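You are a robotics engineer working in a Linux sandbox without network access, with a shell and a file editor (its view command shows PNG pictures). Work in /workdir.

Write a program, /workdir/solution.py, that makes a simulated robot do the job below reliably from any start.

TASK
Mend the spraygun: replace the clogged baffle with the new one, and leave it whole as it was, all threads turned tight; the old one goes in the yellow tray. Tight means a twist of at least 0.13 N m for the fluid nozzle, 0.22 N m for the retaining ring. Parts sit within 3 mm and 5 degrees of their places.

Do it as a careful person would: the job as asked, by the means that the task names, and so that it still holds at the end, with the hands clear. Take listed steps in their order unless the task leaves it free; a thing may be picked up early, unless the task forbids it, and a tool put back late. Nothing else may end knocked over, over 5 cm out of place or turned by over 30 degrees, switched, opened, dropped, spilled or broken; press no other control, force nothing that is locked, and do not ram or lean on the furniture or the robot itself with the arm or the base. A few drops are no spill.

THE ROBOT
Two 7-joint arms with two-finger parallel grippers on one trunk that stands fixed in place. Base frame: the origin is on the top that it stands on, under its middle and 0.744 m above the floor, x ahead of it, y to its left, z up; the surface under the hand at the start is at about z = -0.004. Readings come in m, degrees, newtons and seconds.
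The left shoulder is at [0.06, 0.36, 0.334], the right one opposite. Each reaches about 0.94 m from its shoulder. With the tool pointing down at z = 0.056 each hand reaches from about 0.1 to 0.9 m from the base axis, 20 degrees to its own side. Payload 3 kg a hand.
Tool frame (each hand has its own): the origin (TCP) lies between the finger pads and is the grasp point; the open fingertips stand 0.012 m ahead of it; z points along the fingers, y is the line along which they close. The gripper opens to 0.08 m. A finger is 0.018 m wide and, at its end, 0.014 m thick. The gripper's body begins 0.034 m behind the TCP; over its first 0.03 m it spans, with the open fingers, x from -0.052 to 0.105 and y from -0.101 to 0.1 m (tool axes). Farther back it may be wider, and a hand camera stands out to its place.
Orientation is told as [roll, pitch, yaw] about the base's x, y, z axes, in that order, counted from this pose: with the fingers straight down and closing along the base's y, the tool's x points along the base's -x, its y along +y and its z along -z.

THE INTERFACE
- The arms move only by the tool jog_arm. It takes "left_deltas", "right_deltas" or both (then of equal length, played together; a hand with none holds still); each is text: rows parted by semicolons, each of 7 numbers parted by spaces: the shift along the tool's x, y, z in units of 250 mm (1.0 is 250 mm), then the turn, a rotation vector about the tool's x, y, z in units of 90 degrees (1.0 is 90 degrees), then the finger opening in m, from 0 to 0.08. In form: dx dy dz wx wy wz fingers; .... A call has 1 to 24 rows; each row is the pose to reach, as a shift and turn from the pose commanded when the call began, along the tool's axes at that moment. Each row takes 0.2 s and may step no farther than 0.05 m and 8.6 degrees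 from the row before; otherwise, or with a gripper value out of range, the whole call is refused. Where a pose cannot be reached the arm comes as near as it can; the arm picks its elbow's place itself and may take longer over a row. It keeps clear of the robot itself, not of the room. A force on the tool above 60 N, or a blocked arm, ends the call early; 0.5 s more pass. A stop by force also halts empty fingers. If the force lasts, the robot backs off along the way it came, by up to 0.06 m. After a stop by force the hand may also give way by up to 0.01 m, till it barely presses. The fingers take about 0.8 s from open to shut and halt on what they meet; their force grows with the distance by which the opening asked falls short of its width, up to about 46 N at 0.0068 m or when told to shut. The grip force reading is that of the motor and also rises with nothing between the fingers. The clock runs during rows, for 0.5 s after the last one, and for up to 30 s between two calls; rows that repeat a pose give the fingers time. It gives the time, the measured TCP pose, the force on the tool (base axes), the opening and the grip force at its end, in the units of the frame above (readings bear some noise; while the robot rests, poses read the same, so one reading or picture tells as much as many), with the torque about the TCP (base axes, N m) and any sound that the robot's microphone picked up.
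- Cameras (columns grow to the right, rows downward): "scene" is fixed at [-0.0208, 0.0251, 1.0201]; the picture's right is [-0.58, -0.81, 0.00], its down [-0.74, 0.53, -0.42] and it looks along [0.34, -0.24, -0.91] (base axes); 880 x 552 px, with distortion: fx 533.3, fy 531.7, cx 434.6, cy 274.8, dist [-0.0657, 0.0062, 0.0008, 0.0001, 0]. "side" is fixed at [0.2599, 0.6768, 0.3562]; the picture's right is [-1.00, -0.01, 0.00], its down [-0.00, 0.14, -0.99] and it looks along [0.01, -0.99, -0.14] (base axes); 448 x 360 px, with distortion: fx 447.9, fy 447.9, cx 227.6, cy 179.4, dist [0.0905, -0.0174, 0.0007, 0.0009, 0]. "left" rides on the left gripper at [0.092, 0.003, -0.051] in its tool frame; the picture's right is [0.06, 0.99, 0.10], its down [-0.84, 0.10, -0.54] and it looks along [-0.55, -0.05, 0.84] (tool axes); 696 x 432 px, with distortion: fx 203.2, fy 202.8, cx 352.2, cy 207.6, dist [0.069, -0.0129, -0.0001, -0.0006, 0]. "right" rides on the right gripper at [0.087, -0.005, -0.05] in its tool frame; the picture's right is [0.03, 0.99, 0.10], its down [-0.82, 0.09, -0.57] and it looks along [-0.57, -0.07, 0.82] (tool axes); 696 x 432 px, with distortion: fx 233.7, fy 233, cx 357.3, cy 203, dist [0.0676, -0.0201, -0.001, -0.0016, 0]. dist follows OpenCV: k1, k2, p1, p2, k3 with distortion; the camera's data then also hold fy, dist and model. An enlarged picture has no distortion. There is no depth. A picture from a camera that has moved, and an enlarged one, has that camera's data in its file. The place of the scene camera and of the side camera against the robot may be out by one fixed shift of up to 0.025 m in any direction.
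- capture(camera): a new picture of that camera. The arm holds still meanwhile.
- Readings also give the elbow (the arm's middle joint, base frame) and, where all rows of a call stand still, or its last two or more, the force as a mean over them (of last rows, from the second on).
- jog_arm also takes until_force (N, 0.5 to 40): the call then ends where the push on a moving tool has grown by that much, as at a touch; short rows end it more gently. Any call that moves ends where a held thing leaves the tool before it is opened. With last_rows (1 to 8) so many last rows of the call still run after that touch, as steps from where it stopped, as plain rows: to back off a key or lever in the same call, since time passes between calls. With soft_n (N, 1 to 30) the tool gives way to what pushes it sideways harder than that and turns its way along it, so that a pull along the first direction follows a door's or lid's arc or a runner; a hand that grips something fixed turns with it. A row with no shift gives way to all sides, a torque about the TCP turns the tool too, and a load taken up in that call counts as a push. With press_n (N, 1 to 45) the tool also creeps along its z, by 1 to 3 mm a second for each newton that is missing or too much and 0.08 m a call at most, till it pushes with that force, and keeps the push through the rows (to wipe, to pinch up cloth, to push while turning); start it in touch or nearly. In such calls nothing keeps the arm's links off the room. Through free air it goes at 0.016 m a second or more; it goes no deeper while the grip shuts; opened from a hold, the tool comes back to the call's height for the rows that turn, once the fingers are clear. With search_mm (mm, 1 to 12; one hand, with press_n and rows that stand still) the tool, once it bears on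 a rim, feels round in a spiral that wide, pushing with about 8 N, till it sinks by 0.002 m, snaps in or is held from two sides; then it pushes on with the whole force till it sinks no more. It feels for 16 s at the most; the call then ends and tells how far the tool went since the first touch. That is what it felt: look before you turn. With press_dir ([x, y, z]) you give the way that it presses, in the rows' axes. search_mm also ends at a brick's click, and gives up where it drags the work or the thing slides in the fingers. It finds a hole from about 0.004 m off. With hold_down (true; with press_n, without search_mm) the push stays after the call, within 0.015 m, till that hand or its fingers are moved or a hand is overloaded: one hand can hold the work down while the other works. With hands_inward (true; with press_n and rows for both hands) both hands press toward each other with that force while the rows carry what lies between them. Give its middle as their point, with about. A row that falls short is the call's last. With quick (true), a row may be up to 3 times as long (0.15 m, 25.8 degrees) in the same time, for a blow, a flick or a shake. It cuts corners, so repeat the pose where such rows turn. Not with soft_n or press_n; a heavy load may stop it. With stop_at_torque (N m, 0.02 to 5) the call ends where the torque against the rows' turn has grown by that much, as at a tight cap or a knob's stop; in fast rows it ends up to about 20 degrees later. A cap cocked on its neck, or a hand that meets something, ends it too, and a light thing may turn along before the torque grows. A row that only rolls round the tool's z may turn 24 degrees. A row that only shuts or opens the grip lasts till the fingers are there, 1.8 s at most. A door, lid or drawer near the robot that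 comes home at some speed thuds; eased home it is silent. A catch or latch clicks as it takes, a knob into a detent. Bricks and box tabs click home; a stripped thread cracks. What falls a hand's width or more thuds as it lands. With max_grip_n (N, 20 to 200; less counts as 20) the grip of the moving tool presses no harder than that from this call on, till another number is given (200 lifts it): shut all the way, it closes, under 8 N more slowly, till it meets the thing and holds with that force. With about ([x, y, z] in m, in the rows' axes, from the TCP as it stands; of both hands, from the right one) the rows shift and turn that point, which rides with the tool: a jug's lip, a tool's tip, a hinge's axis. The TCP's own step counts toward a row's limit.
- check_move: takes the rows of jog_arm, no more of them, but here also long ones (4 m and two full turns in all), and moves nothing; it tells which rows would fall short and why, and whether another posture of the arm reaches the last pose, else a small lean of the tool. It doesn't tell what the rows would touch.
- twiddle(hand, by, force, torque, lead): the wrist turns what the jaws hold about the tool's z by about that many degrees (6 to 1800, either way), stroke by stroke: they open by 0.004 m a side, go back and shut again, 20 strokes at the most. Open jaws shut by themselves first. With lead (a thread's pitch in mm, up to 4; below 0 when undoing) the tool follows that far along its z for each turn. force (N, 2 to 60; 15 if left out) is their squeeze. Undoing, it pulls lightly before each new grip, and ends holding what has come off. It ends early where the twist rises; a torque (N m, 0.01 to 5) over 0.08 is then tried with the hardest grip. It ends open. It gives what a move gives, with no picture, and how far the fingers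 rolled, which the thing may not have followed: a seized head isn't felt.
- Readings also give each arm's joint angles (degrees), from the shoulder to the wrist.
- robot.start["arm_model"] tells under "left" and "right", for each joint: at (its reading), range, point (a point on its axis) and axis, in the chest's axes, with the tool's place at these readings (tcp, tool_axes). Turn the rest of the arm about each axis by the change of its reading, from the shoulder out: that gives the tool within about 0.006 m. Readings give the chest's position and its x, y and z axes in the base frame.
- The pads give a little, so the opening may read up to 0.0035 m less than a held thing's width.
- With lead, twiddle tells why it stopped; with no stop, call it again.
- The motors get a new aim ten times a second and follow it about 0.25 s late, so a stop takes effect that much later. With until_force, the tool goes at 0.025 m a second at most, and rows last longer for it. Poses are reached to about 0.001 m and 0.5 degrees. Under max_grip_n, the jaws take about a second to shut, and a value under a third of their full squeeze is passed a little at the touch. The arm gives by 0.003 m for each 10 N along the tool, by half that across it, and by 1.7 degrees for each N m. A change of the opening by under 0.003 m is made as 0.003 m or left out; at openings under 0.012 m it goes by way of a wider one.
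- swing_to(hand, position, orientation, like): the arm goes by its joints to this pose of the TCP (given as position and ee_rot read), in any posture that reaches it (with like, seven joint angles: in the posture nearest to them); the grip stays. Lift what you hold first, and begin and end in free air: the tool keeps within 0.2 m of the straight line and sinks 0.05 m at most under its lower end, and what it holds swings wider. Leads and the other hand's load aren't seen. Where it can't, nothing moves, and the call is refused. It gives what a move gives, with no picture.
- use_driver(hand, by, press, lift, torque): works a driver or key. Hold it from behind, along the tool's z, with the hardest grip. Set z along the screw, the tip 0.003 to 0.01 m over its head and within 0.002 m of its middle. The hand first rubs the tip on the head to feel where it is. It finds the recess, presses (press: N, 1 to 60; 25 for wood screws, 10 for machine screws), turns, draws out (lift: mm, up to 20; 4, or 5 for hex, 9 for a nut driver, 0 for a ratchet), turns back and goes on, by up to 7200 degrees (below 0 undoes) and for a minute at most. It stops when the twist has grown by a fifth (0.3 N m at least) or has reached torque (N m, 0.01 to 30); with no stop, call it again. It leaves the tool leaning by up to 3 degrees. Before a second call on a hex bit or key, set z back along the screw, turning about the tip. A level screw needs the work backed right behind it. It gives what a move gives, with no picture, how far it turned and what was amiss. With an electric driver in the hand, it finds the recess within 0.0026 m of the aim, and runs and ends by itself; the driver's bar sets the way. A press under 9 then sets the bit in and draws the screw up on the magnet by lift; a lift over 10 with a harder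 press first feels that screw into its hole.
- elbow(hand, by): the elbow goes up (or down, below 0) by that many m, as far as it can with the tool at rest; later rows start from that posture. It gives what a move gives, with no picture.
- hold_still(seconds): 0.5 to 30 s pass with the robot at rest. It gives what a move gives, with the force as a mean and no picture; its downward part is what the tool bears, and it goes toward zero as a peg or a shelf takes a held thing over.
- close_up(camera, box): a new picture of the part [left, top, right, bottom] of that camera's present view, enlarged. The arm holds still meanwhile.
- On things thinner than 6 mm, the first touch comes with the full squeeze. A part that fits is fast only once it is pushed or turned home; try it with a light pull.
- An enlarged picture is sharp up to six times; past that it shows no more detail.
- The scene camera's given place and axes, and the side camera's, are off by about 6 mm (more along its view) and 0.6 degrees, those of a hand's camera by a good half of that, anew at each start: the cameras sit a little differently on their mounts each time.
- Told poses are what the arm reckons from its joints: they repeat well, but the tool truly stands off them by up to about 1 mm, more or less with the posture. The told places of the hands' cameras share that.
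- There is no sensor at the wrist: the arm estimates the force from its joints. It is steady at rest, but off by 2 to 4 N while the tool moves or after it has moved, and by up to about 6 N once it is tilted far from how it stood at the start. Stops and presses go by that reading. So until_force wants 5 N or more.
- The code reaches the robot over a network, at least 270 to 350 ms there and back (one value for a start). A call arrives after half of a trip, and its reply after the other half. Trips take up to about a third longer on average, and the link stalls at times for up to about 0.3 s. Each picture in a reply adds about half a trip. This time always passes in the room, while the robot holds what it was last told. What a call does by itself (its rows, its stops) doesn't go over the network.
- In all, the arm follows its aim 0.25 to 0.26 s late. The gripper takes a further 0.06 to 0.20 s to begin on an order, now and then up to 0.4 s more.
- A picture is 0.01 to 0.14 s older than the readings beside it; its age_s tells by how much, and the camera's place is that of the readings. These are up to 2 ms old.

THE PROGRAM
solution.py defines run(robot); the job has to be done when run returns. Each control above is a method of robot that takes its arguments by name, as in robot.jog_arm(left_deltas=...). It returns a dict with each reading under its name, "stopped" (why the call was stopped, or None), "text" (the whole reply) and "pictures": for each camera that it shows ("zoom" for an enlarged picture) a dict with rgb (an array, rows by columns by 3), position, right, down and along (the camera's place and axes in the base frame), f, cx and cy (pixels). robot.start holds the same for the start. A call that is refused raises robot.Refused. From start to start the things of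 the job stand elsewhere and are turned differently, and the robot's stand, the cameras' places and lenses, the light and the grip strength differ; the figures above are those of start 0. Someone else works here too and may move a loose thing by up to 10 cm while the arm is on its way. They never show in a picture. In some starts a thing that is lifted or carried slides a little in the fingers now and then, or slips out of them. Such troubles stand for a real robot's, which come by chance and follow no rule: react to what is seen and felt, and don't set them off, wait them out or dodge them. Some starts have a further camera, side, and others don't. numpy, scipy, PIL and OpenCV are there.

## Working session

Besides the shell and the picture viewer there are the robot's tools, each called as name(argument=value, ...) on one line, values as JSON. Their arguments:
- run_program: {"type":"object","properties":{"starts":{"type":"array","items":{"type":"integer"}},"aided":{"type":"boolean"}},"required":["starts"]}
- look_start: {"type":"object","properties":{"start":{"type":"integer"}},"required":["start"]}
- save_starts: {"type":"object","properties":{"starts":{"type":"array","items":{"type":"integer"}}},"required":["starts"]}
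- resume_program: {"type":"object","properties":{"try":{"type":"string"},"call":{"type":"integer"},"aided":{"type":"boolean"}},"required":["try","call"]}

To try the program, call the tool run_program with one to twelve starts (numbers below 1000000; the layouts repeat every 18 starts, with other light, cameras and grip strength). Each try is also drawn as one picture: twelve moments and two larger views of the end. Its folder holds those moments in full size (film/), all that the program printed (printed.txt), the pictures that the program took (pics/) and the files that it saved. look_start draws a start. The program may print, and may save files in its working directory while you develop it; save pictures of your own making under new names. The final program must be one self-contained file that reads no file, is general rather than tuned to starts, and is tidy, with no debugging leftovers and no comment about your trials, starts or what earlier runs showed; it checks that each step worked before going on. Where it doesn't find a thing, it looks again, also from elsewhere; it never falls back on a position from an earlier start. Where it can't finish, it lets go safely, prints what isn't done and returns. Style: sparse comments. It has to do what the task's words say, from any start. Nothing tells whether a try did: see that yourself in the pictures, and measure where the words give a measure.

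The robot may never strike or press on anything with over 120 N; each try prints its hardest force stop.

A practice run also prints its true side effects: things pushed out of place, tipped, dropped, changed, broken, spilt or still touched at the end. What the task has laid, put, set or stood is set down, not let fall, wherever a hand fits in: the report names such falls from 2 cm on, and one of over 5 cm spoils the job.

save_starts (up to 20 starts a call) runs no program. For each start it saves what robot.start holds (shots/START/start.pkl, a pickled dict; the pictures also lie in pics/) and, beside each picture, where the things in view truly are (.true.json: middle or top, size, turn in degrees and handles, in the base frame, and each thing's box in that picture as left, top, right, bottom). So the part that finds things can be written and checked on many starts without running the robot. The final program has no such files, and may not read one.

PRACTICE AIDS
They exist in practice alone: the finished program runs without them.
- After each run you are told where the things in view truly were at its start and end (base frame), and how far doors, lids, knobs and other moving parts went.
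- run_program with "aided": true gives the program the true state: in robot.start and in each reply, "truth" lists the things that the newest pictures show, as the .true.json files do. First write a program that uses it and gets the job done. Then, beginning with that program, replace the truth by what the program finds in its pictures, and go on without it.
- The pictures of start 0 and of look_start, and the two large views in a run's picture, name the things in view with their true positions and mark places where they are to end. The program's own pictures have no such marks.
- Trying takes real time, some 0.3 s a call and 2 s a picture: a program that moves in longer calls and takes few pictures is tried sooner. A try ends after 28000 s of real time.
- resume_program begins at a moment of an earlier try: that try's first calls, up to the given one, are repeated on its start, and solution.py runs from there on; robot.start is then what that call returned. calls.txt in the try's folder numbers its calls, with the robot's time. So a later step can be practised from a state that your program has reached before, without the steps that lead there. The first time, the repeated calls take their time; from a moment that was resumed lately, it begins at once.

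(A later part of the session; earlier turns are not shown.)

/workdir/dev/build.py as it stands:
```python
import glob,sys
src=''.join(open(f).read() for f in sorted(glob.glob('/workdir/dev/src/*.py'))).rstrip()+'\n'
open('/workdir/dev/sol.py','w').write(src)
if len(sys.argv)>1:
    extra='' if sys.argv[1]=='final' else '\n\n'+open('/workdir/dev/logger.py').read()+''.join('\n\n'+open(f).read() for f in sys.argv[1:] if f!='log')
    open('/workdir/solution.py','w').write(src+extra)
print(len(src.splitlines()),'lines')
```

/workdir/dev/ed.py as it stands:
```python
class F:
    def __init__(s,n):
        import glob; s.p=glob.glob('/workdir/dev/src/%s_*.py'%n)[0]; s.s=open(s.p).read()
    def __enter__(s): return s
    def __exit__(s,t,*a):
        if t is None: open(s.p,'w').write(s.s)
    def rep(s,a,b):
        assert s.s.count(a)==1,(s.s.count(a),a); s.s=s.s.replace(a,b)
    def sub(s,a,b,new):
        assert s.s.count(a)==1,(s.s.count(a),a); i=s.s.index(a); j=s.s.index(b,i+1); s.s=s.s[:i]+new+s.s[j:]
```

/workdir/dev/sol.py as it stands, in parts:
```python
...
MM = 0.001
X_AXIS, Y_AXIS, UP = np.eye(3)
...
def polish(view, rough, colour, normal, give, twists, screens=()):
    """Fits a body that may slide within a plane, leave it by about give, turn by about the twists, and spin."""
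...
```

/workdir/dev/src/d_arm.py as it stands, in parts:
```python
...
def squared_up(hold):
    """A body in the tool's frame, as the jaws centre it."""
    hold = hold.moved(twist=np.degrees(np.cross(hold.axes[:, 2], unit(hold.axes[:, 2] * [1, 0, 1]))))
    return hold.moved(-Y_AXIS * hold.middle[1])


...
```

View /workdir/pics/m.jpg

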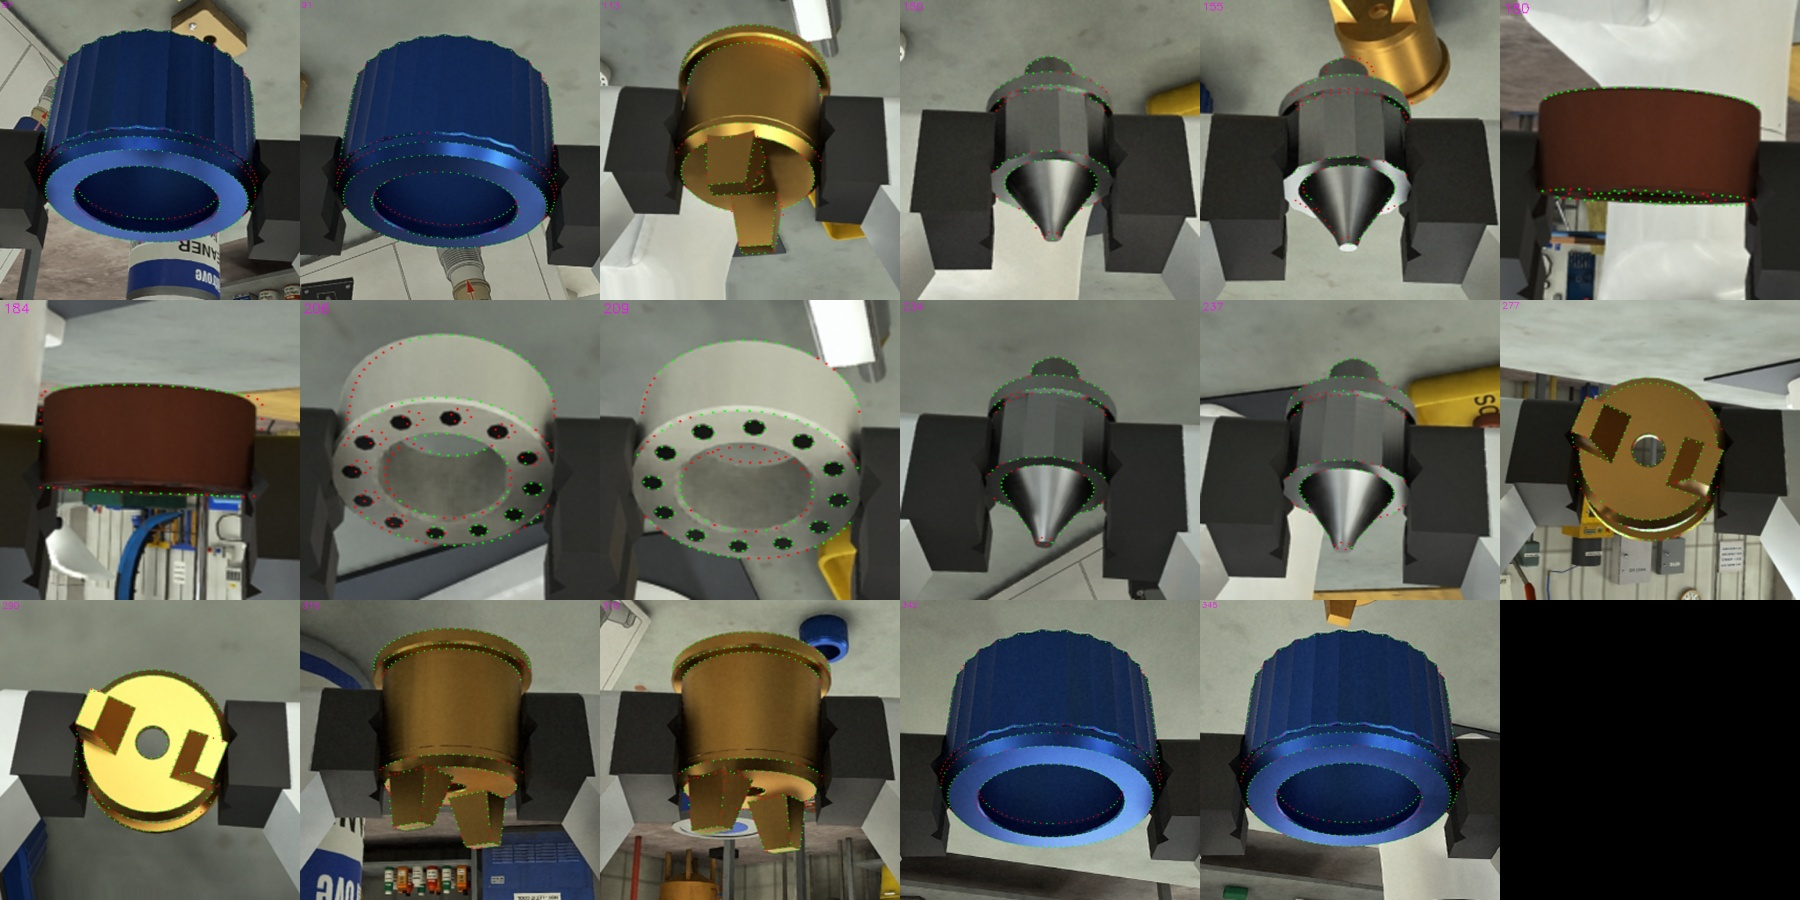

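```bash
cd /workdir/dev; python3 - <<'E'
from ed import F
with F('g') as f:
    f.sub('''        kept, slid = (polish(''','''        if seen.support > 0.8''','''        slid = polish(view, squared_up(slid), part.colour, Y_AXIS, 0.5 * MM, (0.3, 4, 1), fingers)
        kept = polish(view, part.hold, part.colour, X_AXIS, 0.1 * MM, (0.3, 1, 1), fingers)
        seen = slid if slid.support > kept.support + 0.06 else kept
''')
with F('c') as f:
    f.rep('''[give, 0.005, 0.005, *twists, 10]''','''[give, 0.004, 0.004, *twists, 10]''')
E
cd ..; python3 dev/build.py dev/debug.py; sed -i 's/    R=\[polish.*/    R=[polish(view,hold,col,X_AXIS,.1*MM,(.3,1,1),fingers),polish(view, squared_up(slid), col, Y_AXIS, 0.5 * MM, (0.3, 4, 1), fingers)]/' dev/t_hand.py;  python3 dev/t_hand.py runs/025_start39 | sed 's/array//g'
```

```text
1981 lines
87 ring [ 0.1 -0.  23.4] 0.0 | 0.57 [ 0.1  0.  23.9] -0.0 | 0.57 [ 0.3  0.  23.8] -0.1 T retaining ring 1 [([-0.3, -0.1,  0.5]), ([-0.5, -0.1,  0.6])]
91 ring [ 0.4  0.1 23.8] -0.1 | 0.54 [ 0.4 -0.2 23.2] -0.1 | 0.54 [ 0.4 -0.3 23.1] -0.1 T retaining ring 1 [([-0.6, -0.2,  1.1]), ([-0.6, -0.2,  1.1])]
113 cap [-3.   0.  18.1] 9.9 | 0.64 [-3.1 -0.1 18.9] 10.2 | 0.64 [-3.4 -0.1 19. ] 10.1 T air cap 0 [([-0. , -0.3,  1.1]), ([ 0.3, -0.3,  0.9])]
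150 nozzle [-0.2  0.  23.9] -0.2 | 0.51 [-0.2  0.1 24.8] -0.3 | 0.49 [-0.3  0.1 25. ] -0.4 T fluid nozzle 1 [([0.4, 0.2, 1.3]), ([0.5, 0.2, 1.1])]
155 nozzle [-2.4 -0.1 26.7] -0.4 | 0.44 [-2.1 -0.7 27. ] -1.4 | 0.54 [ 0.3 -0.7 24.9] -0.4 T fluid nozzle 1 [([ 2.7,  0.2, -0.9]), ([0.2, 0.4, 1.2])]
180 baffle [ 6.1 -0.  14.6] -25.8 | 0.65 [ 6.1  0.3 14.2] -26.7 | 0.73 [ 4.3 -0.1 15.4] -26.2 T clogged baffle 0 [([-0.2, -0.4,  1.2]), ([1.6, 0. , 0. ])]
184 baffle [ 9.5  0.5 12. ] -29.1 | 0.58 [ 9.5 -0.6 12.5] -29.0 | 0.68 [ 3.6 -0.2 16.2] -26.0 T clogged baffle 3 [([-2.8,  0.2,  3.7]), ([ 2.8, -0.1,  0.1])]
206 baffle [-2.  -0.  15.7] 10.9 | 0.55 [-1.9 -0.6 16.4] 9.2 | 0.56 [-3.5 -0.7 17.3] 9.7 T baffle 0 [([ 0.5, -0.1,  1.3]), ([ 2. , -0.1,  0.4])]
209 baffle [-3.3 -0.7 17.2] 9.6 | 0.54 [-3.3 -0.1 16.4] 10.0 | 0.54 [-2.8 -0.1 16.2] 9.8 T baffle 1 [([ 2.1, -0.1, -0.1]), ([ 1.6, -0.1,  0.2])]
234 nozzle [ 0.2 -0.  23.9] -0.2 | 0.60 [ 0.2  0.  24.3] -0.1 | 0.60 [ 0.8  0.  23.9] 0.1 T fluid nozzle 0 [([ 0.9, -0.1,  1. ]), ([ 0.3, -0.2,  1.4])]
237 nozzle [-1.1 -0.  25.6] -1.5 | 0.46 [-1.2 -0.1 25.6] -1.1 | 0.51 [ 0.3  0.  24.2] 0.3 T fluid nozzle 2 [([ 2.4,  0.5, -0.3]), ([0.5, 0.4, 1.1])]
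277 cap [-13.1  -0.    8.9] 70.1 | 0.63 [-13.1  -0.1   7.5] 70.2 | 0.62 [-13.3  -0.    7.6] 70.3 T air cap 96 [([-0.1, -0.3,  1.2]), ([ 0. , -0.3,  1.1])]
290 cap [-13.3  -0.1   7.7] 70.2 | 0.72 [-13.3   0.5   7.9] 70.2 | 0.71 [-12.9   0.5   7.8] 70.0 T air cap 24 [([0.9, 0.3, 0.6]), ([0.5, 0.2, 0.8])]
315 cap [ 2.1  0.  18.2] -10.2 | 0.62 [ 2.   0.2 18.3] -10.0 | 0.63 [ 2.   0.2 18.3] -10.0 T air cap 1 [([-0.5,  0.1,  0.9]), ([-0.5,  0.2,  0.9])]
318 cap [ 2.   0.3 18.4] -10.0 | 0.60 [ 2.   0.1 17.7] -9.9 | 0.60 [ 1.9  0.1 17.7] -9.9 T air cap 0 [([0.2, 0.4, 1.2]), ([0.2, 0.4, 1.2])]
342 ring [ 0.  -0.  23.5] 0.5 | 0.58 [ 0.3  0.2 23.4] -0.1 | 0.58 [ 0.8  0.2 23.1] -0.4 T retaining ring 0 [([0.2, 0.1, 1.3]), ([-0.3,  0.1,  1.6])]
345 ring [ 0.9  0.2 23.1] -0.4 | 0.58 [ 0.9 -0.1 23.3] -0.3 | 0.59 [ 0.9 -0.2 23.3] -0.3 T retaining ring 1 [([-0.7,  0. ,  1. ]), ([-0.7,  0.1,  1. ])]
```

run_program(starts=[0,1,2,4,5,6,7,8,9,10,11,12], aided=true)

```text
start 0: the program ran to its end; ended at 587 s after 349 calls; force stops 0; side effects: none; picture: runs/026_start0/film.png
truly, at the start (base frame, m): baffle middle [0.107, -0.232, 0.002], turned -63.0 degrees; air cap middle [0.299, 0.026, 0.159], turned -87.0 degrees; retaining ring middle [0.299, 0.026, 0.138], turned -87.0 degrees; yellow tray top [0.174, -0.162, 0.0], turned 98.0 degrees; leaflet middle [0.584, -0.147, 0.135], turned -100.0 degrees
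truly, at the end (base frame, m): baffle middle [0.107, -0.232, 0.002], turned -63.0 degrees; air cap middle [0.416, 0.302, 0.012], turned -42.0 degrees; fluid nozzle middle [0.401, 0.194, 0.016], turned 177.0 degrees; retaining ring middle [0.496, 0.221, 0.008], turned -37.0 degrees; clogged baffle middle [0.174, -0.163, 0.005], turned -114.0 degrees; yellow tray top [0.174, -0.162, 0.0], turned 98.0 degrees
done: find the gun
done: find the new baffle
done: take the retaining ring off
done: take the air cap off
done: take the fluid nozzle out
done: put the clogged baffle in the tray
no way was found to take the new baffle; trying again
no way was found to take the new baffle; trying again
no way was found to take the new baffle; trying again
no way was found to take the new baffle; trying again
no way was found to take the new baffle; trying again
no way was found to take the new baffle; trying again
no way was found to take the new baffle; trying again
no way was found to take the new baffle; trying again
no way was found to take the new baffle; trying again
stopped: the new baffle could not be brought to its place
not done: fit the new baffle; fit and tighten the fluid nozzle; fit the air cap; fit and tighten the retaining ring

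start 1: the program ran to its end; ended at 539 s after 256 calls; force stops 0; side effects: gun nozzle is still touched; picture: runs/026_start1/film.png
truly, at the start (base frame, m): baffle middle [0.157, -0.158, 0.006], turned 72.0 degrees; air cap middle [0.116, 0.044, 0.18], turned -51.0 degrees; retaining ring middle [0.116, 0.044, 0.156], turned -51.0 degrees; yellow tray top [0.305, -0.237, 0.004], turned -52.0 degrees; leaflet middle [0.497, 0.028, 0.134], turned -65.0 degrees
truly, at the end (base frame, m): baffle middle [0.157, -0.158, 0.006], turned 72.0 degrees; air cap middle [0.329, -0.032, 0.017], turned -156.0 degrees; fluid nozzle middle [0.116, 0.043, 0.244], turned -142.0 degrees; retaining ring middle [0.28, 0.065, 0.013], turned -140.0 degrees; clogged baffle middle [0.116, 0.044, 0.157], turned -51.0 degrees; yellow tray top [0.305, -0.237, 0.004], turned -52.0 degrees; leaflet middle [0.497, 0.028, 0.134], turned -65.0 degrees; yellow tray middle [0.305, -0.237, 0.012], turned -52.0 degrees
done: find the gun
done: find the new baffle
done: take the retaining ring off
done: take the air cap off
no way was found to set the fluid nozzle down; trying again
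no way was found to set the fluid nozzle down; trying again
no way was found to set the fluid nozzle down; trying again
no way was found to set the fluid nozzle down; trying again
no way was found to set the fluid nozzle down; trying again
no way was found to set the fluid nozzle down; trying again
no way was found to set the fluid nozzle down; trying again
no way was found to set the fluid nozzle down; trying again
no way was found to set the fluid nozzle down; trying again
no way was found to set the fluid nozzle down; trying again
stopped: the fluid nozzle could not be brought to its place
not done: take the fluid nozzle out; put the clogged baffle in the tray; fit the new baffle; fit and tighten the fluid nozzle; fit the air cap; fit and tighten the retaining ring
no way was found to set the fluid nozzle down; trying again
no way was found to set the fluid nozzle down; trying again
no way was found to set the fluid nozzle down; trying again
no way was found to set the fluid nozzle down; trying again

start 2: the program ran to its end; ended at 493 s after 197 calls; force stops 0; side effects: none; picture: runs/026_start2/film.png
truly, at the start (base frame, m): baffle middle [0.309, -0.017, -0.001], turned -147.0 degrees; air cap middle [0.266, -0.05, 0.157], turned -86.0 degrees; retaining ring middle [0.266, -0.05, 0.136], turned -86.0 degrees; yellow tray top [0.132, -0.123, -0.002], turned -18.0 degrees; leaflet middle [0.578, -0.272, 0.134], turned -75.0 degrees; cleaner tin middle [0.59, 0.316, 0.06], turned -50.0 degrees
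truly, at the end (base frame, m): baffle middle [0.309, -0.017, -0.001], turned -147.0 degrees; air cap middle [0.463, 0.164, 0.01], turned -70.0 degrees; fluid nozzle middle [0.365, 0.121, 0.014], turned -163.0 degrees; retaining ring middle [0.462, 0.066, 0.006], turned -55.0 degrees; clogged baffle middle [0.128, -0.124, 0.003], turned 4.0 degrees; yellow tray top [0.132, -0.123, -0.002], turned -18.0 degrees
done: find the gun
done: find the new baffle
done: take the retaining ring off
done: take the air cap off
done: take the fluid nozzle out
done: put the clogged baffle in the tray
no way was found to take the new baffle; trying again
no way was found to take the new baffle; trying again
no way was found to take the new baffle; trying again
no way was found to take the new baffle; trying again
no way was found to take the new baffle; trying again
no way was found to take the new baffle; trying again
no way was found to take the new baffle; trying again
no way was found to take the new baffle; trying again
no way was found to take the new baffle; trying again
stopped: the new baffle could not be brought to its place
not done: fit the new baffle; fit and tighten the fluid nozzle; fit the air cap; fit and tighten the retaining ring

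start 4: the program ran to its end; ended at 940 s after 316 calls; force stops 0; side effects: none; picture: runs/026_start4/film.png
truly, at the start (base frame, m): baffle middle [0.345, -0.158, -0.004], turned 55.0 degrees; air cap middle [0.192, -0.081, 0.163], turned -50.0 degrees; retaining ring middle [0.192, -0.081, 0.141], turned -50.0 degrees; yellow tray top [0.463, -0.295, -0.006], turned -40.0 degrees; leaflet middle [0.486, 0.066, 0.129], turned -44.0 degrees
truly, at the end (base frame, m): baffle middle [0.192, -0.081, 0.141], turned 10.0 degrees; air cap middle [0.192, -0.081, 0.163], turned -50.0 degrees; fluid nozzle middle [0.192, -0.081, 0.153], turned -55.0 degrees; retaining ring middle [0.192, -0.081, 0.141], turned -104.0 degrees; clogged baffle middle [0.464, -0.292, -0.001], turned -80.0 degrees; yellow tray top [0.463, -0.295, -0.006], turned -40.0 degrees; cleaner tin middle [0.219, 0.492, 0.057], turned -43.0 degrees
done: find the gun
done: find the new baffle
done: take the retaining ring off
done: take the air cap off
done: take the fluid nozzle out
done: put the clogged baffle in the tray
done: fit the new baffle
done: fit and tighten the fluid nozzle
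done: fit the air cap
done: fit and tighten the retaining ring

start 5: the program ran to its end; ended at 185 s after 102 calls; force stops 0; side effects: none; picture: runs/026_start5/film.png
truly, at the start (base frame, m): baffle middle [0.257, -0.075, 0.0], turned 80.0 degrees; air cap middle [0.297, -0.081, 0.158], turned -87.0 degrees; retaining ring middle [0.297, -0.081, 0.137], turned -87.0 degrees; yellow tray top [0.276, -0.318, -0.001], turned -124.0 degrees; leaflet middle [0.503, -0.167, 0.137], turned -84.0 degrees; yellow tray middle [0.276, -0.318, 0.007], turned -124.0 degrees
truly, at the end (base frame, m): baffle middle [0.257, -0.075, 0.0], turned 80.0 degrees; air cap middle [0.297, -0.081, 0.158], turned -87.0 degrees; retaining ring middle [0.297, -0.081, 0.137], turned -87.0 degrees; yellow tray top [0.276, -0.318, -0.001], turned -124.0 degrees
done: find the gun
stopped: the new baffle was not found
not done: find the new baffle; take the retaining ring off; take the air cap off; take the fluid nozzle out; put the clogged baffle in the tray; fit the new baffle; fit and tighten the fluid nozzle; fit the air cap; fit and tighten the retaining ring

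start 6: the program ran to its end; ended at 356 s after 150 calls; force stops 0; side effects: none; picture: runs/026_start6/film.png
truly, at the start (base frame, m): baffle middle [0.217, -0.031, -0.003], turned 50.0 degrees; air cap middle [0.161, -0.031, 0.17], turned 130.0 degrees; retaining ring middle [0.161, -0.031, 0.147], turned 130.0 degrees; yellow tray top [0.156, 0.22, -0.004], turned -50.0 degrees
truly, at the end (base frame, m): baffle middle [0.217, -0.031, -0.003], turned 50.0 degrees; air cap middle [0.357, -0.059, 0.008], turned 144.0 degrees; fluid nozzle middle [0.161, -0.031, 0.161], turned -117.0 degrees; retaining ring middle [0.31, 0.038, 0.005], turned 158.0 degrees; clogged baffle middle [0.161, -0.031, 0.148], turned 130.0 degrees; yellow tray top [0.156, 0.22, -0.004], turned -50.0 degrees
done: find the gun
done: find the new baffle
done: take the retaining ring off
done: take the air cap off
no way was found to take the new baffle; trying again
no way was found to take the new baffle; trying again
no way was found to take the new baffle; trying again
no way was found to take the new baffle; trying again
no way was found to take the new baffle; trying again
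no way was found to take the new baffle; trying again
no way was found to take the new baffle; trying again
no way was found to take the new baffle; trying again
no way was found to take the new baffle; trying again
stopped: the new baffle could not be brought to its place
not done: take the fluid nozzle out; put the clogged baffle in the tray; fit the new baffle; fit and tighten the fluid nozzle; fit the air cap; fit and tighten the retaining ring

start 7: the program ran to its end; ended at 573 s after 211 calls; force stops 0; side effects: none; picture: runs/026_start7/film.png
truly, at the start (base frame, m): baffle middle [0.164, -0.258, 0.002], turned -6.0 degrees; air cap middle [0.249, -0.012, 0.176], turned -86.0 degrees; retaining ring middle [0.249, -0.012, 0.153], turned -86.0 degrees; yellow tray top [0.054, -0.161, 0.0], turned -164.0 degrees; leaflet middle [0.536, -0.016, 0.13], turned -76.0 degrees
truly, at the end (base frame, m): baffle middle [0.164, -0.258, 0.002], turned -6.0 degrees; air cap middle [0.222, 0.183, 0.013], turned -51.0 degrees; fluid nozzle middle [0.346, 0.155, 0.018], turned 159.0 degrees; retaining ring middle [0.381, -0.201, 0.009], turned -124.0 degrees; clogged baffle middle [0.056, -0.168, 0.006], turned 140.0 degrees; yellow tray top [0.054, -0.162, 0.0], turned -164.0 degrees
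done: find the gun
done: find the new baffle
done: take the retaining ring off
done: take the air cap off
done: take the fluid nozzle out
done: put the clogged baffle in the tray
no way was found to take the new baffle; trying again
no way was found to take the new baffle; trying again
no way was found to take the new baffle; trying again
no way was found to take the new baffle; trying again
no way was found to take the new baffle; trying again
no way was found to take the new baffle; trying again
no way was found to take the new baffle; trying again
no way was found to take the new baffle; trying again
no way was found to take the new baffle; trying again
stopped: the new baffle could not be brought to its place
not done: fit the new baffle; fit and tighten the fluid nozzle; fit the air cap; fit and tighten the retaining ring

start 8: the program ran to its end; ended at 502 s after 383 calls; force stops 0; side effects: gun nozzle is still touched; picture: runs/026_start8/film.png
truly, at the start (base frame, m): baffle middle [0.289, -0.394, -0.002], turned -169.0 degrees; air cap middle [0.291, -0.095, 0.17], turned -90.0 degrees; retaining ring middle [0.291, -0.095, 0.147], turned -90.0 degrees; yellow tray top [0.114, -0.161, -0.004], turned 5.0 degrees; leaflet middle [0.477, -0.216, 0.123], turned -84.0 degrees
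truly, at the end (base frame, m): baffle middle [0.289, -0.394, -0.002], turned -169.0 degrees; air cap middle [0.327, 0.165, 0.009], turned -75.0 degrees; fluid nozzle middle [0.29, -0.095, 0.232], turned -140.0 degrees; retaining ring middle [0.247, 0.101, 0.005], turned -45.0 degrees; clogged baffle middle [0.291, -0.095, 0.147], turned -90.0 degrees; yellow tray top [0.114, -0.161, -0.004], turned 5.0 degrees; leaflet middle [0.477, -0.216, 0.123], turned -84.0 degrees; yellow tray middle [0.114, -0.161, 0.004], turned 5.0 degrees
done: find the gun
done: find the new baffle
done: take the retaining ring off
done: take the air cap off
no way was found to set the fluid nozzle down; trying again
no way was found to set the fluid nozzle down; trying again
no way was found to set the fluid nozzle down; trying again
no way was found to set the fluid nozzle down; trying again
no way was found to set the fluid nozzle down; trying again
no way was found to set the fluid nozzle down; trying again
no way was found to set the fluid nozzle down; trying again
no way was found to set the fluid nozzle down; trying again
no way was found to set the fluid nozzle down; trying again
no way was found to set the fluid nozzle down; trying again
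stopped: the fluid nozzle could not be brought to its place
not done: take the fluid nozzle out; put the clogged baffle in the tray; fit the new baffle; fit and tighten the fluid nozzle; fit the air cap; fit and tighten the retaining ring
no way was found to set the fluid nozzle down; trying again
no way was found to set the fluid nozzle down; trying again
no way was found to set the fluid nozzle down; trying again
no way was found to set the fluid nozzle down; trying again

start 9: the program ran to its end; ended at 543 s after 238 calls; force stops 0; side effects: none; picture: runs/026_start9/film.png
truly, at the start (base frame, m): baffle middle [0.133, -0.043, -0.005], turned -151.0 degrees; air cap middle [0.199, 0.091, 0.155], turned -91.0 degrees; retaining ring middle [0.199, 0.091, 0.134], turned -91.0 degrees; yellow tray top [0.077, -0.167, -0.006], turned 23.0 degrees; cleaner tin middle [0.541, 0.517, 0.055], turned -99.0 degrees; leaflet middle [0.393, -0.173, 0.117], turned -84.0 degrees
truly, at the end (base frame, m): baffle middle [0.133, -0.043, -0.005], turned -151.0 degrees; air cap middle [0.331, 0.144, 0.006], turned -152.0 degrees; fluid nozzle middle [0.314, 0.252, 0.01], turned -15.0 degrees; retaining ring middle [0.236, 0.255, 0.002], turned -106.0 degrees; clogged baffle middle [0.077, -0.173, -0.001], turned 134.0 degrees; yellow tray top [0.076, -0.168, -0.006], turned 23.0 degrees; yellow tray middle [0.076, -0.168, 0.002], turned 23.0 degrees; leaflet middle [0.393, -0.173, 0.117], turned -84.0 degrees
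done: find the gun
done: find the new baffle
done: take the retaining ring off
done: take the air cap off
done: take the fluid nozzle out
done: put the clogged baffle in the tray
no way was found to take the new baffle; trying again
no way was found to take the new baffle; trying again
no way was found to take the new baffle; trying again
no way was found to take the new baffle; trying again
no way was found to take the new baffle; trying again
no way was found to take the new baffle; trying again
no way was found to take the new baffle; trying again
no way was found to take the new baffle; trying again
no way was found to take the new baffle; trying again
stopped: the new baffle could not be brought to its place
not done: fit the new baffle; fit and tighten the fluid nozzle; fit the air cap; fit and tighten the retaining ring
the left arm found no way up; trying again
the left arm found no way up; trying again
the left arm found no way up; trying again
the left arm found no way up; trying again

start 10: the program ran to its end; ended at 111 s after 73 calls; force stops 0; side effects: none; picture: runs/026_start10/film.png
truly, at the start (base frame, m): baffle middle [0.179, -0.077, -0.002], turned -51.0 degrees; air cap middle [0.078, -0.092, 0.16], turned 85.0 degrees; retaining ring middle [0.078, -0.092, 0.138], turned 85.0 degrees; yellow tray top [0.184, 0.132, -0.004], turned -58.0 degrees
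truly, at the end (base frame, m): baffle middle [0.179, -0.077, -0.002], turned -51.0 degrees; air cap middle [0.078, -0.092, 0.16], turned 85.0 degrees; fluid nozzle middle [0.078, -0.092, 0.15], turned 85.0 degrees; retaining ring middle [0.078, -0.092, 0.138], turned 85.0 degrees; yellow tray top [0.184, 0.132, -0.004], turned -58.0 degrees
done: find the gun
done: find the new baffle
no way was found to take the retaining ring; trying again
no way was found to take the retaining ring; trying again
no way was found to take the retaining ring; trying again
no way was found to take the retaining ring; trying again
no way was found to take the retaining ring; trying again
no way was found to take the retaining ring; trying again
no way was found to take the retaining ring; trying again
no way was found to take the retaining ring; trying again
no way was found to take the retaining ring; trying again
stopped: the retaining ring could not be brought to its place
not done: take the retaining ring off; take the air cap off; take the fluid nozzle out; put the clogged baffle in the tray; fit the new baffle; fit and tighten the fluid nozzle; fit the air cap; fit and tighten the retaining ring

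start 11: the program ran to its end; ended at 364 s after 145 calls; force stops 0; side effects: none; picture: runs/026_start11/film.png
truly, at the start (base frame, m): baffle middle [0.406, 0.048, -0.003], turned -52.0 degrees; air cap middle [0.378, -0.164, 0.172], turned 92.0 degrees; retaining ring middle [0.378, -0.164, 0.149], turned 92.0 degrees; yellow tray top [0.481, 0.145, -0.004], turned 170.0 degrees; yellow tray middle [0.481, 0.145, 0.004], turned 170.0 degrees
truly, at the end (base frame, m): baffle middle [0.406, 0.048, -0.003], turned -52.0 degrees; air cap middle [0.59, 0.048, 0.009], turned 122.0 degrees; fluid nozzle middle [0.378, -0.164, 0.162], turned 32.0 degrees; retaining ring middle [0.558, -0.048, 0.005], turned 130.0 degrees; clogged baffle middle [0.379, -0.164, 0.149], turned 92.0 degrees; yellow tray top [0.481, 0.145, -0.004], turned 170.0 degrees
done: find the gun
done: find the new baffle
done: take the retaining ring off
done: take the air cap off
no way was found to take the new baffle; trying again
no way was found to take the new baffle; trying again
no way was found to take the new baffle; trying again
no way was found to take the new baffle; trying again
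no way was found to take the new baffle; trying again
no way was found to take the new baffle; trying again
no way was found to take the new baffle; trying again
no way was found to take the new baffle; trying again
no way was found to take the new baffle; trying again
stopped: the new baffle could not be brought to its place
not done: take the fluid nozzle out; put the clogged baffle in the tray; fit the new baffle; fit and tighten the fluid nozzle; fit the air cap; fit and tighten the retaining ring

start 12: the program ran to its end; ended at 611 s after 260 calls; force stops 0; side effects: none; picture: runs/026_start12/film.png
truly, at the start (base frame, m): baffle middle [0.31, -0.06, 0.003], turned -169.0 degrees; air cap middle [0.136, -0.025, 0.169], turned -50.0 degrees; retaining ring middle [0.136, -0.025, 0.147], turned -50.0 degrees; yellow tray top [0.038, -0.165, 0.001], turned -99.0 degrees; leaflet middle [0.412, 0.073, 0.137], turned -53.0 degrees
truly, at the end (base frame, m): baffle middle [0.31, -0.06, 0.003], turned -169.0 degrees; air cap middle [0.265, -0.303, 0.014], turned -47.0 degrees; fluid nozzle middle [0.118, 0.17, 0.018], turned -13.0 degrees; retaining ring middle [0.364, -0.214, 0.01], turned -159.0 degrees; clogged baffle middle [0.194, 0.005, 0.003], turned -96.0 degrees
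done: find the gun
done: find the new baffle
done: take the retaining ring off
the air cap slipped out of the fingers; trying again
done: take the air cap off
done: take the fluid nozzle out
the clogged baffle slipped out of the fingers; trying again
no way was found to take the clogged baffle; trying again
no way was found to take the clogged baffle; trying again
no way was found to take the clogged baffle; trying again
no way was found to take the clogged baffle; trying again
no way was found to take the clogged baffle; trying again
no way was found to take the clogged baffle; trying again
stopped: the clogged baffle could not be brought to its place
not done: put the clogged baffle in the tray; fit the new baffle; fit and tighten the fluid nozzle; fit the air cap; fit and tighten the retaining ring
```

```bash
cd /workdir && for s in 0 1 8; do echo "== $s"; grep -E "take_stock|FAILED|can_follow|block" runs/026_start$s/debug.txt | cut -c1-210 | awk 'NR<=16'; done
```

```text
== 0
[60] sight_loose block sup 0.80 o [402.1 194.5  10.5] d [ 0.1 -5.5 -0. ] lean 0.2 yaw 92.9 s 1.010 rng 0.58 n 12 t 0.2
[60] take_stock table -3.6 gun -87.1 [-1.4  9.8  0.   0.   0.   0. ] easel [(array([ 644.6, -159.7,   98.1]), -100)] t 25.7
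[140] sight_loose block sup 0.76 o [400.9 194.1  10.4] d [-1.1 -0.4 -0.1] lean 0.1 yaw 93.1 s 1.010 rng 0.16 n 12 t 0.2
[177] can_follow left [ 107.6 -231.8   12.8 -120.   -18. ] 6 row 5: the arm would meet the robot's body; short by 0.015 m and 0.0 degrees; no
[178] can_follow left [ 107.6 -231.8   12.8 -120.   -18. ] 6 row 5: the arm would meet the robot's body; short by 0.015 m and 0.0 degrees; no
[178] travel FAILED left [ 107.6 -231.8   12.8 -120.   -18. ] left hand would fall short: row 5, 6 (row 5: the arm would meet the robot's body; short by 0.015 m and 0.0 degrees; no clear posture reaches the las
[179] can_follow left [ 107.6 -231.8   12.8 -120.   -18. ] 6 row 5: the arm would meet the robot's body; short by 0.015 m and 0.0 degrees; no
[180] can_follow left [ 107.6 -231.8   12.8 -120.   -18. ] 6 row 5: the arm would meet the robot's body; short by 0.015 m and 0.0 degrees; no
[180] travel FAILED left [ 107.6 -231.8   12.8 -120.   -18. ] left hand would fall short: row 5, 6 (row 5: the arm would meet the robot's body; short by 0.015 m and 0.0 degrees; no clear posture reaches the las
[181] can_follow left [ 107.6 -231.8   12.8 -120.   -18. ] 6 row 5: the arm would meet the robot's body; short by 0.015 m and 0.0 degrees; no
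[182] can_follow left [ 107.6 -231.8   12.8 -120.   -18. ] 6 row 5: the arm would meet the robot's body; short by 0.015 m and 0.0 degrees; no
[182] travel FAILED left [ 107.6 -231.8   12.8 -120.   -18. ] left hand would fall short: row 5, 6 (row 5: the arm would meet the robot's body; short by 0.015 m and 0.0 degrees; no clear posture reaches the las
[183] can_follow left [ 107.6 -231.8   12.8 -120.   -18. ] 6 row 5: the arm would meet the robot's body; short by 0.015 m and 0.0 degrees; no
[184] can_follow left [ 107.6 -231.8   12.8 -120.   -18. ] 6 row 5: the arm would meet the robot's body; short by 0.015 m and 0.0 degrees; no
[184] travel FAILED left [ 107.6 -231.8   12.8 -120.   -18. ] left hand would fall short: row 5, 6 (row 5: the arm would meet the robot's body; short by 0.015 m and 0.0 degrees; no clear posture reaches the las
[185] can_follow left [ 107.6 -231.8   12.8 -120.   -18. ] 6 row 5: the arm would meet the robot's body; short by 0.015 m and 0.0 degrees; no
== 1
[50] sight_loose block sup 0.76 o [104.9 238.8  16. ] d [ 4.9 -5.2 -0.1] lean 0.7 yaw 128.8 s 1.115 rng 0.64 n 12 t 0.2
[50] take_stock table 0.4 gun -51.1 [15.5  1.3  0.   0.   0.   0. ] easel [(array([551.6,  50.3,  96.7]), -65)] t 20.2
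[61] can_follow left [ 115.8   44.3  228.4 -120.     0. ] 4 row 5: joint 2, 7 at its end (1 is at the shoulder); short by 0.023 m and 120.0 
[61] travel FAILED left [ 115.8   44.3  228.4 -120.     0. ] left hand would fall short: row 5, 6 (row 5: joint 2, 7 at its end (1 is at the shoulder); short by 0.023 m and 120.0 degrees; another posture of the
[133] can_follow left [ 156.9 -156.3   28.1 -285.     0.4] 6 row 4: the arm would meet the robot's body; short by 0.013 m and 126.0 degrees; 
[134] can_follow left [ 156.9 -156.3   28.1 -285.     0.4] 6 row 4: the arm would meet the robot's body; short by 0.014 m and 130.0 degrees; 
[134] travel FAILED left [ 156.9 -156.3   28.1 -285.     0.4] left hand would fall short: row 4, 5, 6, 7, 8, 9 (row 4: the arm would meet the robot's body; short by 0.014 m and 130.0 degrees; another posture of
[135] can_follow left [ 156.9 -156.3   28.1 -285.     0.4] 6 row 3: the arm would meet the robot's body; short by 0.06 m and 151.0 degrees; a
[136] can_follow left [ 156.9 -156.3   28.1 -285.     0.4] 6 row 3: the arm would meet the robot's body; short by 0.023 m and 164.0 degrees; 
[136] travel FAILED left [ 156.9 -156.3   28.1 -285.     0.4] left hand would fall short: row 3, 4, 5, 6, 7, 8 (row 3: the arm would meet the robot's body; short by 0.023 m and 164.0 degrees; another posture of
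[137] can_follow left [ 156.9 -156.3   28.1 -285.     0.4] 6 row 3: the arm would meet the robot's body; short by 0.022 m and 136.0 degrees; 
[138] can_follow left [ 156.9 -156.3   28.1 -285.     0.4] 6 row 4: the arm would meet the robot's body; short by 0.09 m and 142.0 degrees; a
[138] travel FAILED left [ 156.9 -156.3   28.1 -285.     0.4] left hand would fall short: row 4, 5, 6, 7, 8 (row 4: the arm would meet the robot's body; short by 0.09 m and 142.0 degrees; another posture of the
[139] can_follow left [ 156.9 -156.3   28.1 -285.     0.4] 6 row 4: the arm would meet the robot's body; short by 0.025 m and 128.0 degrees; 
[140] can_follow left [ 156.9 -156.3   28.1 -285.     0.4] 6 row 4: the arm would meet the robot's body; short by 0.023 m and 86.0 degrees; a
[140] travel FAILED left [ 156.9 -156.3   28.1 -285.     0.4] left hand would fall short: row 4, 5, 6, 7, 8 (row 4: the arm would meet the robot's body; short by 0.023 m and 86.0 degrees; another posture of the
== 8
[60] sight_loose block sup 0.80 o [402.4  68.5   7.7] d [ 8.4 -9.5  0. ] lean 0.3 yaw 89.8 s 1.103 rng 1.13 n 12 t 0.2
[60] take_stock table -7.8 gun -89.8 [-6.7  7.2  0.   0.   0.   0. ] easel [(array([ 531.2, -209.7,   85.8]), -84)] t 25.3
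[147] can_follow right [402.4  68.6  25.7 -45.   -0.4] 6 row 5: joint 2, 7 at its end (1 is at the shoulder); short by 0.013 m and 112.0 
[148] can_follow right [402.4  68.6  25.7 -45.   -0.4] 6 row 5: joint 2, 7 at its end (1 is at the shoulder); short by 0.013 m and 111.0 
[148] travel FAILED right [402.4  68.6  25.7 -45.   -0.4] right hand would fall short: row 5, 6, 7, 8, 9, 10 (row 5: joint 2, 7 at its end (1 is at the shoulder); short by 0.013 m and 111.0 degrees; another pos
[149] can_follow right [402.4  68.6  25.7 -45.   -0.4] 6 row 5: joint 2, 7 at its end (1 is at the shoulder); short by 0.013 m and 112.0 
[150] can_follow right [402.4  68.6  25.7 -45.   -0.4] 6 row 5: joint 2, 7 at its end (1 is at the shoulder); short by 0.013 m and 111.0 
[150] travel FAILED right [402.4  68.6  25.7 -45.   -0.4] right hand would fall short: row 5, 6, 7, 8, 9, 10 (row 5: joint 2, 7 at its end (1 is at the shoulder); short by 0.013 m and 111.0 degrees; another pos
[151] can_follow right [402.4  68.6  25.7 -45.   -0.4] 6 row 5: joint 2, 7 at its end (1 is at the shoulder); short by 0.013 m and 112.0 
[152] can_follow right [402.4  68.6  25.7 -45.   -0.4] 6 row 5: joint 2, 7 at its end (1 is at the shoulder); short by 0.013 m and 111.0 
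[152] travel FAILED right [402.4  68.6  25.7 -45.   -0.4] right hand would fall short: row 5, 6, 7, 8, 9, 10 (row 5: joint 2, 7 at its end (1 is at the shoulder); short by 0.013 m and 111.0 degrees; another pos
[153] can_follow right [402.4  68.6  25.7 -45.   -0.4] 6 row 5: joint 2, 7 at its end (1 is at the shoulder); short by 0.013 m and 112.0 
[154] can_follow right [402.4  68.6  25.7 -45.   -0.4] 6 row 5: joint 2, 7 at its end (1 is at the shoulder); short by 0.013 m and 111.0 
[154] travel FAILED right [402.4  68.6  25.7 -45.   -0.4] right hand would fall short: row 5, 6, 7, 8, 9, 10 (row 5: joint 2, 7 at its end (1 is at the shoulder); short by 0.013 m and 111.0 degrees; another pos
[155] can_follow right [402.3  68.6  25.7 -30.   -0.4] 6 row 4: joint 2, 7 at its end (1 is at the shoulder); short by 0.018 m and 97.0 d
[156] can_follow right [402.3  68.6  25.7 -30.   -0.4] 6 row 4: joint 2, 7 at its end (1 is at the shoulder); short by 0.017 m and 96.0 d
```

```bash
cd /workdir && for s in 2 5 6 7 9 10 11 12; do echo "== $s"; grep -E "take_stock|FAILED|can_follow|block|measure_head" runs/026_start$s/debug.txt | sed 's/array//g; s/np.float64//g' | cut -c1-170 | awk 'NR<=9'; done
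```

```text
== 2
[32] measure_head left 2 (([265.4, -49.5, 132.3]), (93.6), (1.014)) [-1.3  0.5 -4.2 -0.1 -0.1  0.1] t 7.8
[48] measure_head right 2 (([266. , -49.5, 132.1]), (94.2), (1.017)) [-2.  -1.4  1.1  0.4  0.2 -0.1] t 7.7
[60] sight_loose block sup 0.73 o [362.  118.8   7.2] d [-2.   2.8 -0. ] lean 0.6 yaw 94.2 s 1.016 rng 0.79 n 12 t 0.2
[60] take_stock table -6.9 gun -86.1 [-10.5  -1.3   0.    0.    0.    0. ] easel [(([ 635.7, -265.2,   92.1]), -75)] t 25.2
[143] sight_loose block sup 0.76 o [364.6 120.5   7.1] d [ 2.6  1.7 -0.2] lean 0.7 yaw 93.7 s 1.016 rng 0.17 n 12 t 0.2
== 5
[33] measure_head left 2 (([296.6, -80.8, 134.1]), (93.1), (1.015)) [-1.1  3.   2.7  0.4 -0.2 -0. ] t 7.8
[49] measure_head right 2 (([296.6, -80.9, 134.7]), (93.4), (1.015)) [-1.   6.6  7.8  0.4  0.4  0.1] t 8.0
[61] sight_loose block sup 0.46 o [396.7  85.3   9.6] d [  0.7 -16.7  -0. ] lean 0.3 yaw 93.8 s 1.015 rng 0.75 n 12 t 0.2
[62] sight_loose block sup 0.78 o [393.5  91.5   9.6] d [  1.5 -22.5  -0. ] lean 0.6 yaw 93.1 s 1.015 rng 0.63 n 12 t 0.2
[62] take_stock table -4.6 gun -86.7 [-8.5  2.3  0.   0.   0.   0. ] easel [(([ 561.7, -170.6,   97.1]), -84)] t 26.0
== 6
[32] measure_head left 2 (([160.9, -30.8, 144.2]), (130.2), (1.108)) [ 0.6 -1.8  0.6 -0.3  0.2 -0.1] t 7.8
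[48] measure_head right 2 (([160.9, -30.7, 144.7]), (129.3), (1.108)) [-0.4 -1.5  4.6  0.3 -0.2 -0. ] t 7.8
[61] sight_loose block sup 0.76 o [ 180.9 -222.5    8.2] d [-7.1  5.5 -0. ] lean 0.3 yaw 129.4 s 1.108 rng 0.61 n 12 t 0.2
[61] take_stock table -7.3 gun 129.7 [ 6.3 12.9  0.   0.   0.   0. ] easel [(([407.2, 479.6,  97.1]), -51)] t 24.8
== 7
[31] measure_head left 2 (([248.6, -12. , 148.9]), (94.5), (1.113)) [-6.5  1.4  4.   0.1  0.1  0.2] t 7.8
[47] measure_head right 2 (([249. , -12.5, 148.1]), (94.3), (1.118)) [-2.1  1.2 -2.   0.   0.3  0.2] t 8.0
[59] sight_loose block sup 0.77 o [343.5 153.8  11.3] d [-4.5  5.8 -0. ] lean 0.6 yaw 94.8 s 1.115 rng 1.11 n 12 t 0.2
[59] take_stock table -4.3 gun -85.6 [-0.7 14.1  0.   0.   0.   0. ] easel [(([588.7,  -1.8,  92. ]), -76)] t 26.1
[84] can_follow left [ 381.  -200.    20.7 -165.     0.2] 6 row 4: the arm would meet the robot's body; short by 0.031 m and 161.0 degrees; 
[85] can_follow left [ 381.  -200.    20.7 -165.     0.2] 6 row 4: the arm would meet the robot's body; short by 0.031 m and 161.0 degrees; 
[85] travel FAILED left [ 381.  -200.    20.7 -165.     0.2] left hand would fall short: row 4, 5, 6, 7, 8 (row 4: the arm would meet the robot's body; short by 0.031 m a
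[86] can_follow left [ 381.1 -200.3   20.7 -225.     0.2] 6 row 4: the arm would meet the robot's body; short by 0.023 m and 116.0 degrees; 
[87] can_follow left [ 381.1 -200.3   20.7 -225.     0.2] 6 row 4: the arm would meet the robot's body; short by 0.024 m and 117.0 degrees; 
== 9
[33] measure_head left 2 (([199.6,  91.4, 131.8]), (88.6), (1.016)) [-3.1 -0.5  8.9 -0.1  0.1 -0.1] t 7.8
[49] measure_head right 2 (([199.8,  91.3, 130.9]), (88.9), (1.027)) [ 3.2  2.8  3.6  0.2 -0.2 -0.5] t 7.8
[62] sight_loose block sup 0.72 o [313.3 247.3   5.7] d [-2.7 25.3 -0. ] lean 0.4 yaw 89.1 s 1.022 rng 0.89 n 12 t 0.2
[62] take_stock table -8.6 gun -91.2 [ 6.2 -4.   0.   0.   0.   0. ] easel [(([ 444.4, -161.1,   82.3]), -84)] t 26.0
[87] can_follow right [235.8 255.2  15.9 105.   -0.2] 6 row 4: joint 7 at its end (1 is at the shoulder); short by 0.03 m and 161.0 degr
[88] can_follow right [235.8 255.2  15.9 105.   -0.2] 6 row 5: joint 2, 7 at its end (1 is at the shoulder); short by 0.041 m and 146.0 
[88] travel FAILED right [235.8 255.2  15.9 105.   -0.2] right hand would fall short: row 5, 6, 7 (row 5: joint 2, 7 at its end (1 is at the shoulder); short by 0.041 m a
[141] can_follow right [313.5 247.1  22.7 120.    0.2] 6 row 5: joint 7 at its end (1 is at the shoulder); short by 0.025 m and 164.0 deg
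[142] can_follow right [313.5 247.1  22.7 120.    0.2] 6 row 5: joint 7 at its end (1 is at the shoulder); short by 0.025 m and 165.0 deg
== 10
[18] measure_head left 2 None [-2.5  5.  -0.2  0.   0.   0. ]
[32] measure_head right 2 (([ 78.5, -92. , 134.8]), (85.1), (1.046)) [ 1.6  2.1 -3.   0.1  0.4  0.4] t 8.0
[45] sight_loose block sup 0.45 o [ -38.7 -240.8    6.2] d [  3.3 -18.8  -0. ] lean 0.6 yaw 85.6 s 1.046 rng 0.98 n 12 t 0.2
[46] sight_loose block sup 0.21 o [ -45.9 -244.8    6.2] d [  8.1 -16.8   0. ] lean 0.0 yaw 85.6 s 1.046 rng 1.16 n 12 t 0.2
[47] sight_loose block sup 0.30 o [ -45.8 -244.9    6.2] d [-13.8 -22.9  -0. ] lean 0.4 yaw 85.2 s 1.046 rng 0.73 n 12 t 0.2
[48] sight_loose block sup 0.28 o [ 48.  -66.3   6.2] d [-2.  -0.3 -0. ] lean 0.1 yaw 122.1 s 1.046 rng 1.16 n 12 t 0.2
[48] take_stock table -8.4 gun 85.1 [-12.1  13.    0.    0.    0.    0. ] easel [(([-254. ,  162. ,   87.9]), 91)] t 17.5
== 11
[33] measure_head left 2 (([ 378.3, -164.1,  144.4]), (91.3), (1.123)) [-3.5  1.3  0.9  0.4  0.2 -0.1] t 7.9
[49] measure_head right 2 (([ 378.2, -164.5,  145.5]), (91.3), (1.116)) [ 2.5  0.8  4.  -0.1  0.6 -0.1] t 7.8
[61] sight_loose block sup 0.74 o [ 273.4 -327.2    7.3] d [-8.6 -1.2 -0. ] lean 0.3 yaw 92.0 s 1.119 rng 1.14 n 12 t 0.2
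[61] take_stock table -8.4 gun 91.3 [ 5.7 11.7  0.   0.   0.   0. ] easel [(([102.7, -74.6,  79.8]), 93)] t 25.4
== 12
[33] measure_head left 2 (([135.6, -25.2, 143.7]), (129.6), (1.064)) [-2.4  3.6 -3.4 -0.2  0.1 -0.1] t 8.0
[49] measure_head right 2 (([135.2, -25.7, 142.7]), (129.6), (1.073)) [ 0.6 -0.7  3.  -0.1  0.2 -0.2] t 7.8
[62] sight_loose block sup 0.78 o [118.  171.3  11.8] d [ 6.   7.3 -0. ] lean 0.1 yaw 129.8 s 1.068 rng 1.15 n 12 t 0.2
[62] take_stock table -3.2 gun -50.4 [ 4.2 -5.5  0.   0.   0.   0. ] easel [(([454.2, 112.8,  98.5]), -53)] t 25.2
[143] can_follow right [117.7 171.3  28.9  75.   -0.1] 6 row 5: joint 1, 7 at its end (1 is at the shoulder); short by 0.018 m and 131.0 
[144] can_follow right [117.7 171.3  28.9  75.   -0.1] 6 row 5: the arm would meet the other arm; short by 0.029 m and 183.0 degrees; ano
[144] travel FAILED right [117.7 171.3  28.9  75.   -0.1] right hand would fall short: row 5, 6, 7, 8 (row 5: the arm would meet the other arm; short by 0.029 m and 183.0
[147] sight_loose block sup 0.76 o [115.9 168.5  11.7] d [-2.1 -2.8 -0.1] lean 0.4 yaw 129.7 s 1.068 rng 0.16 n 12 t 0.2
[174] can_follow left [ 347.2 -134.2   14.    45.    10.9] 6 row 5: joint 2, 7 at its end (1 is at the shoulder); short by 0.002 m and 4.0 de
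```

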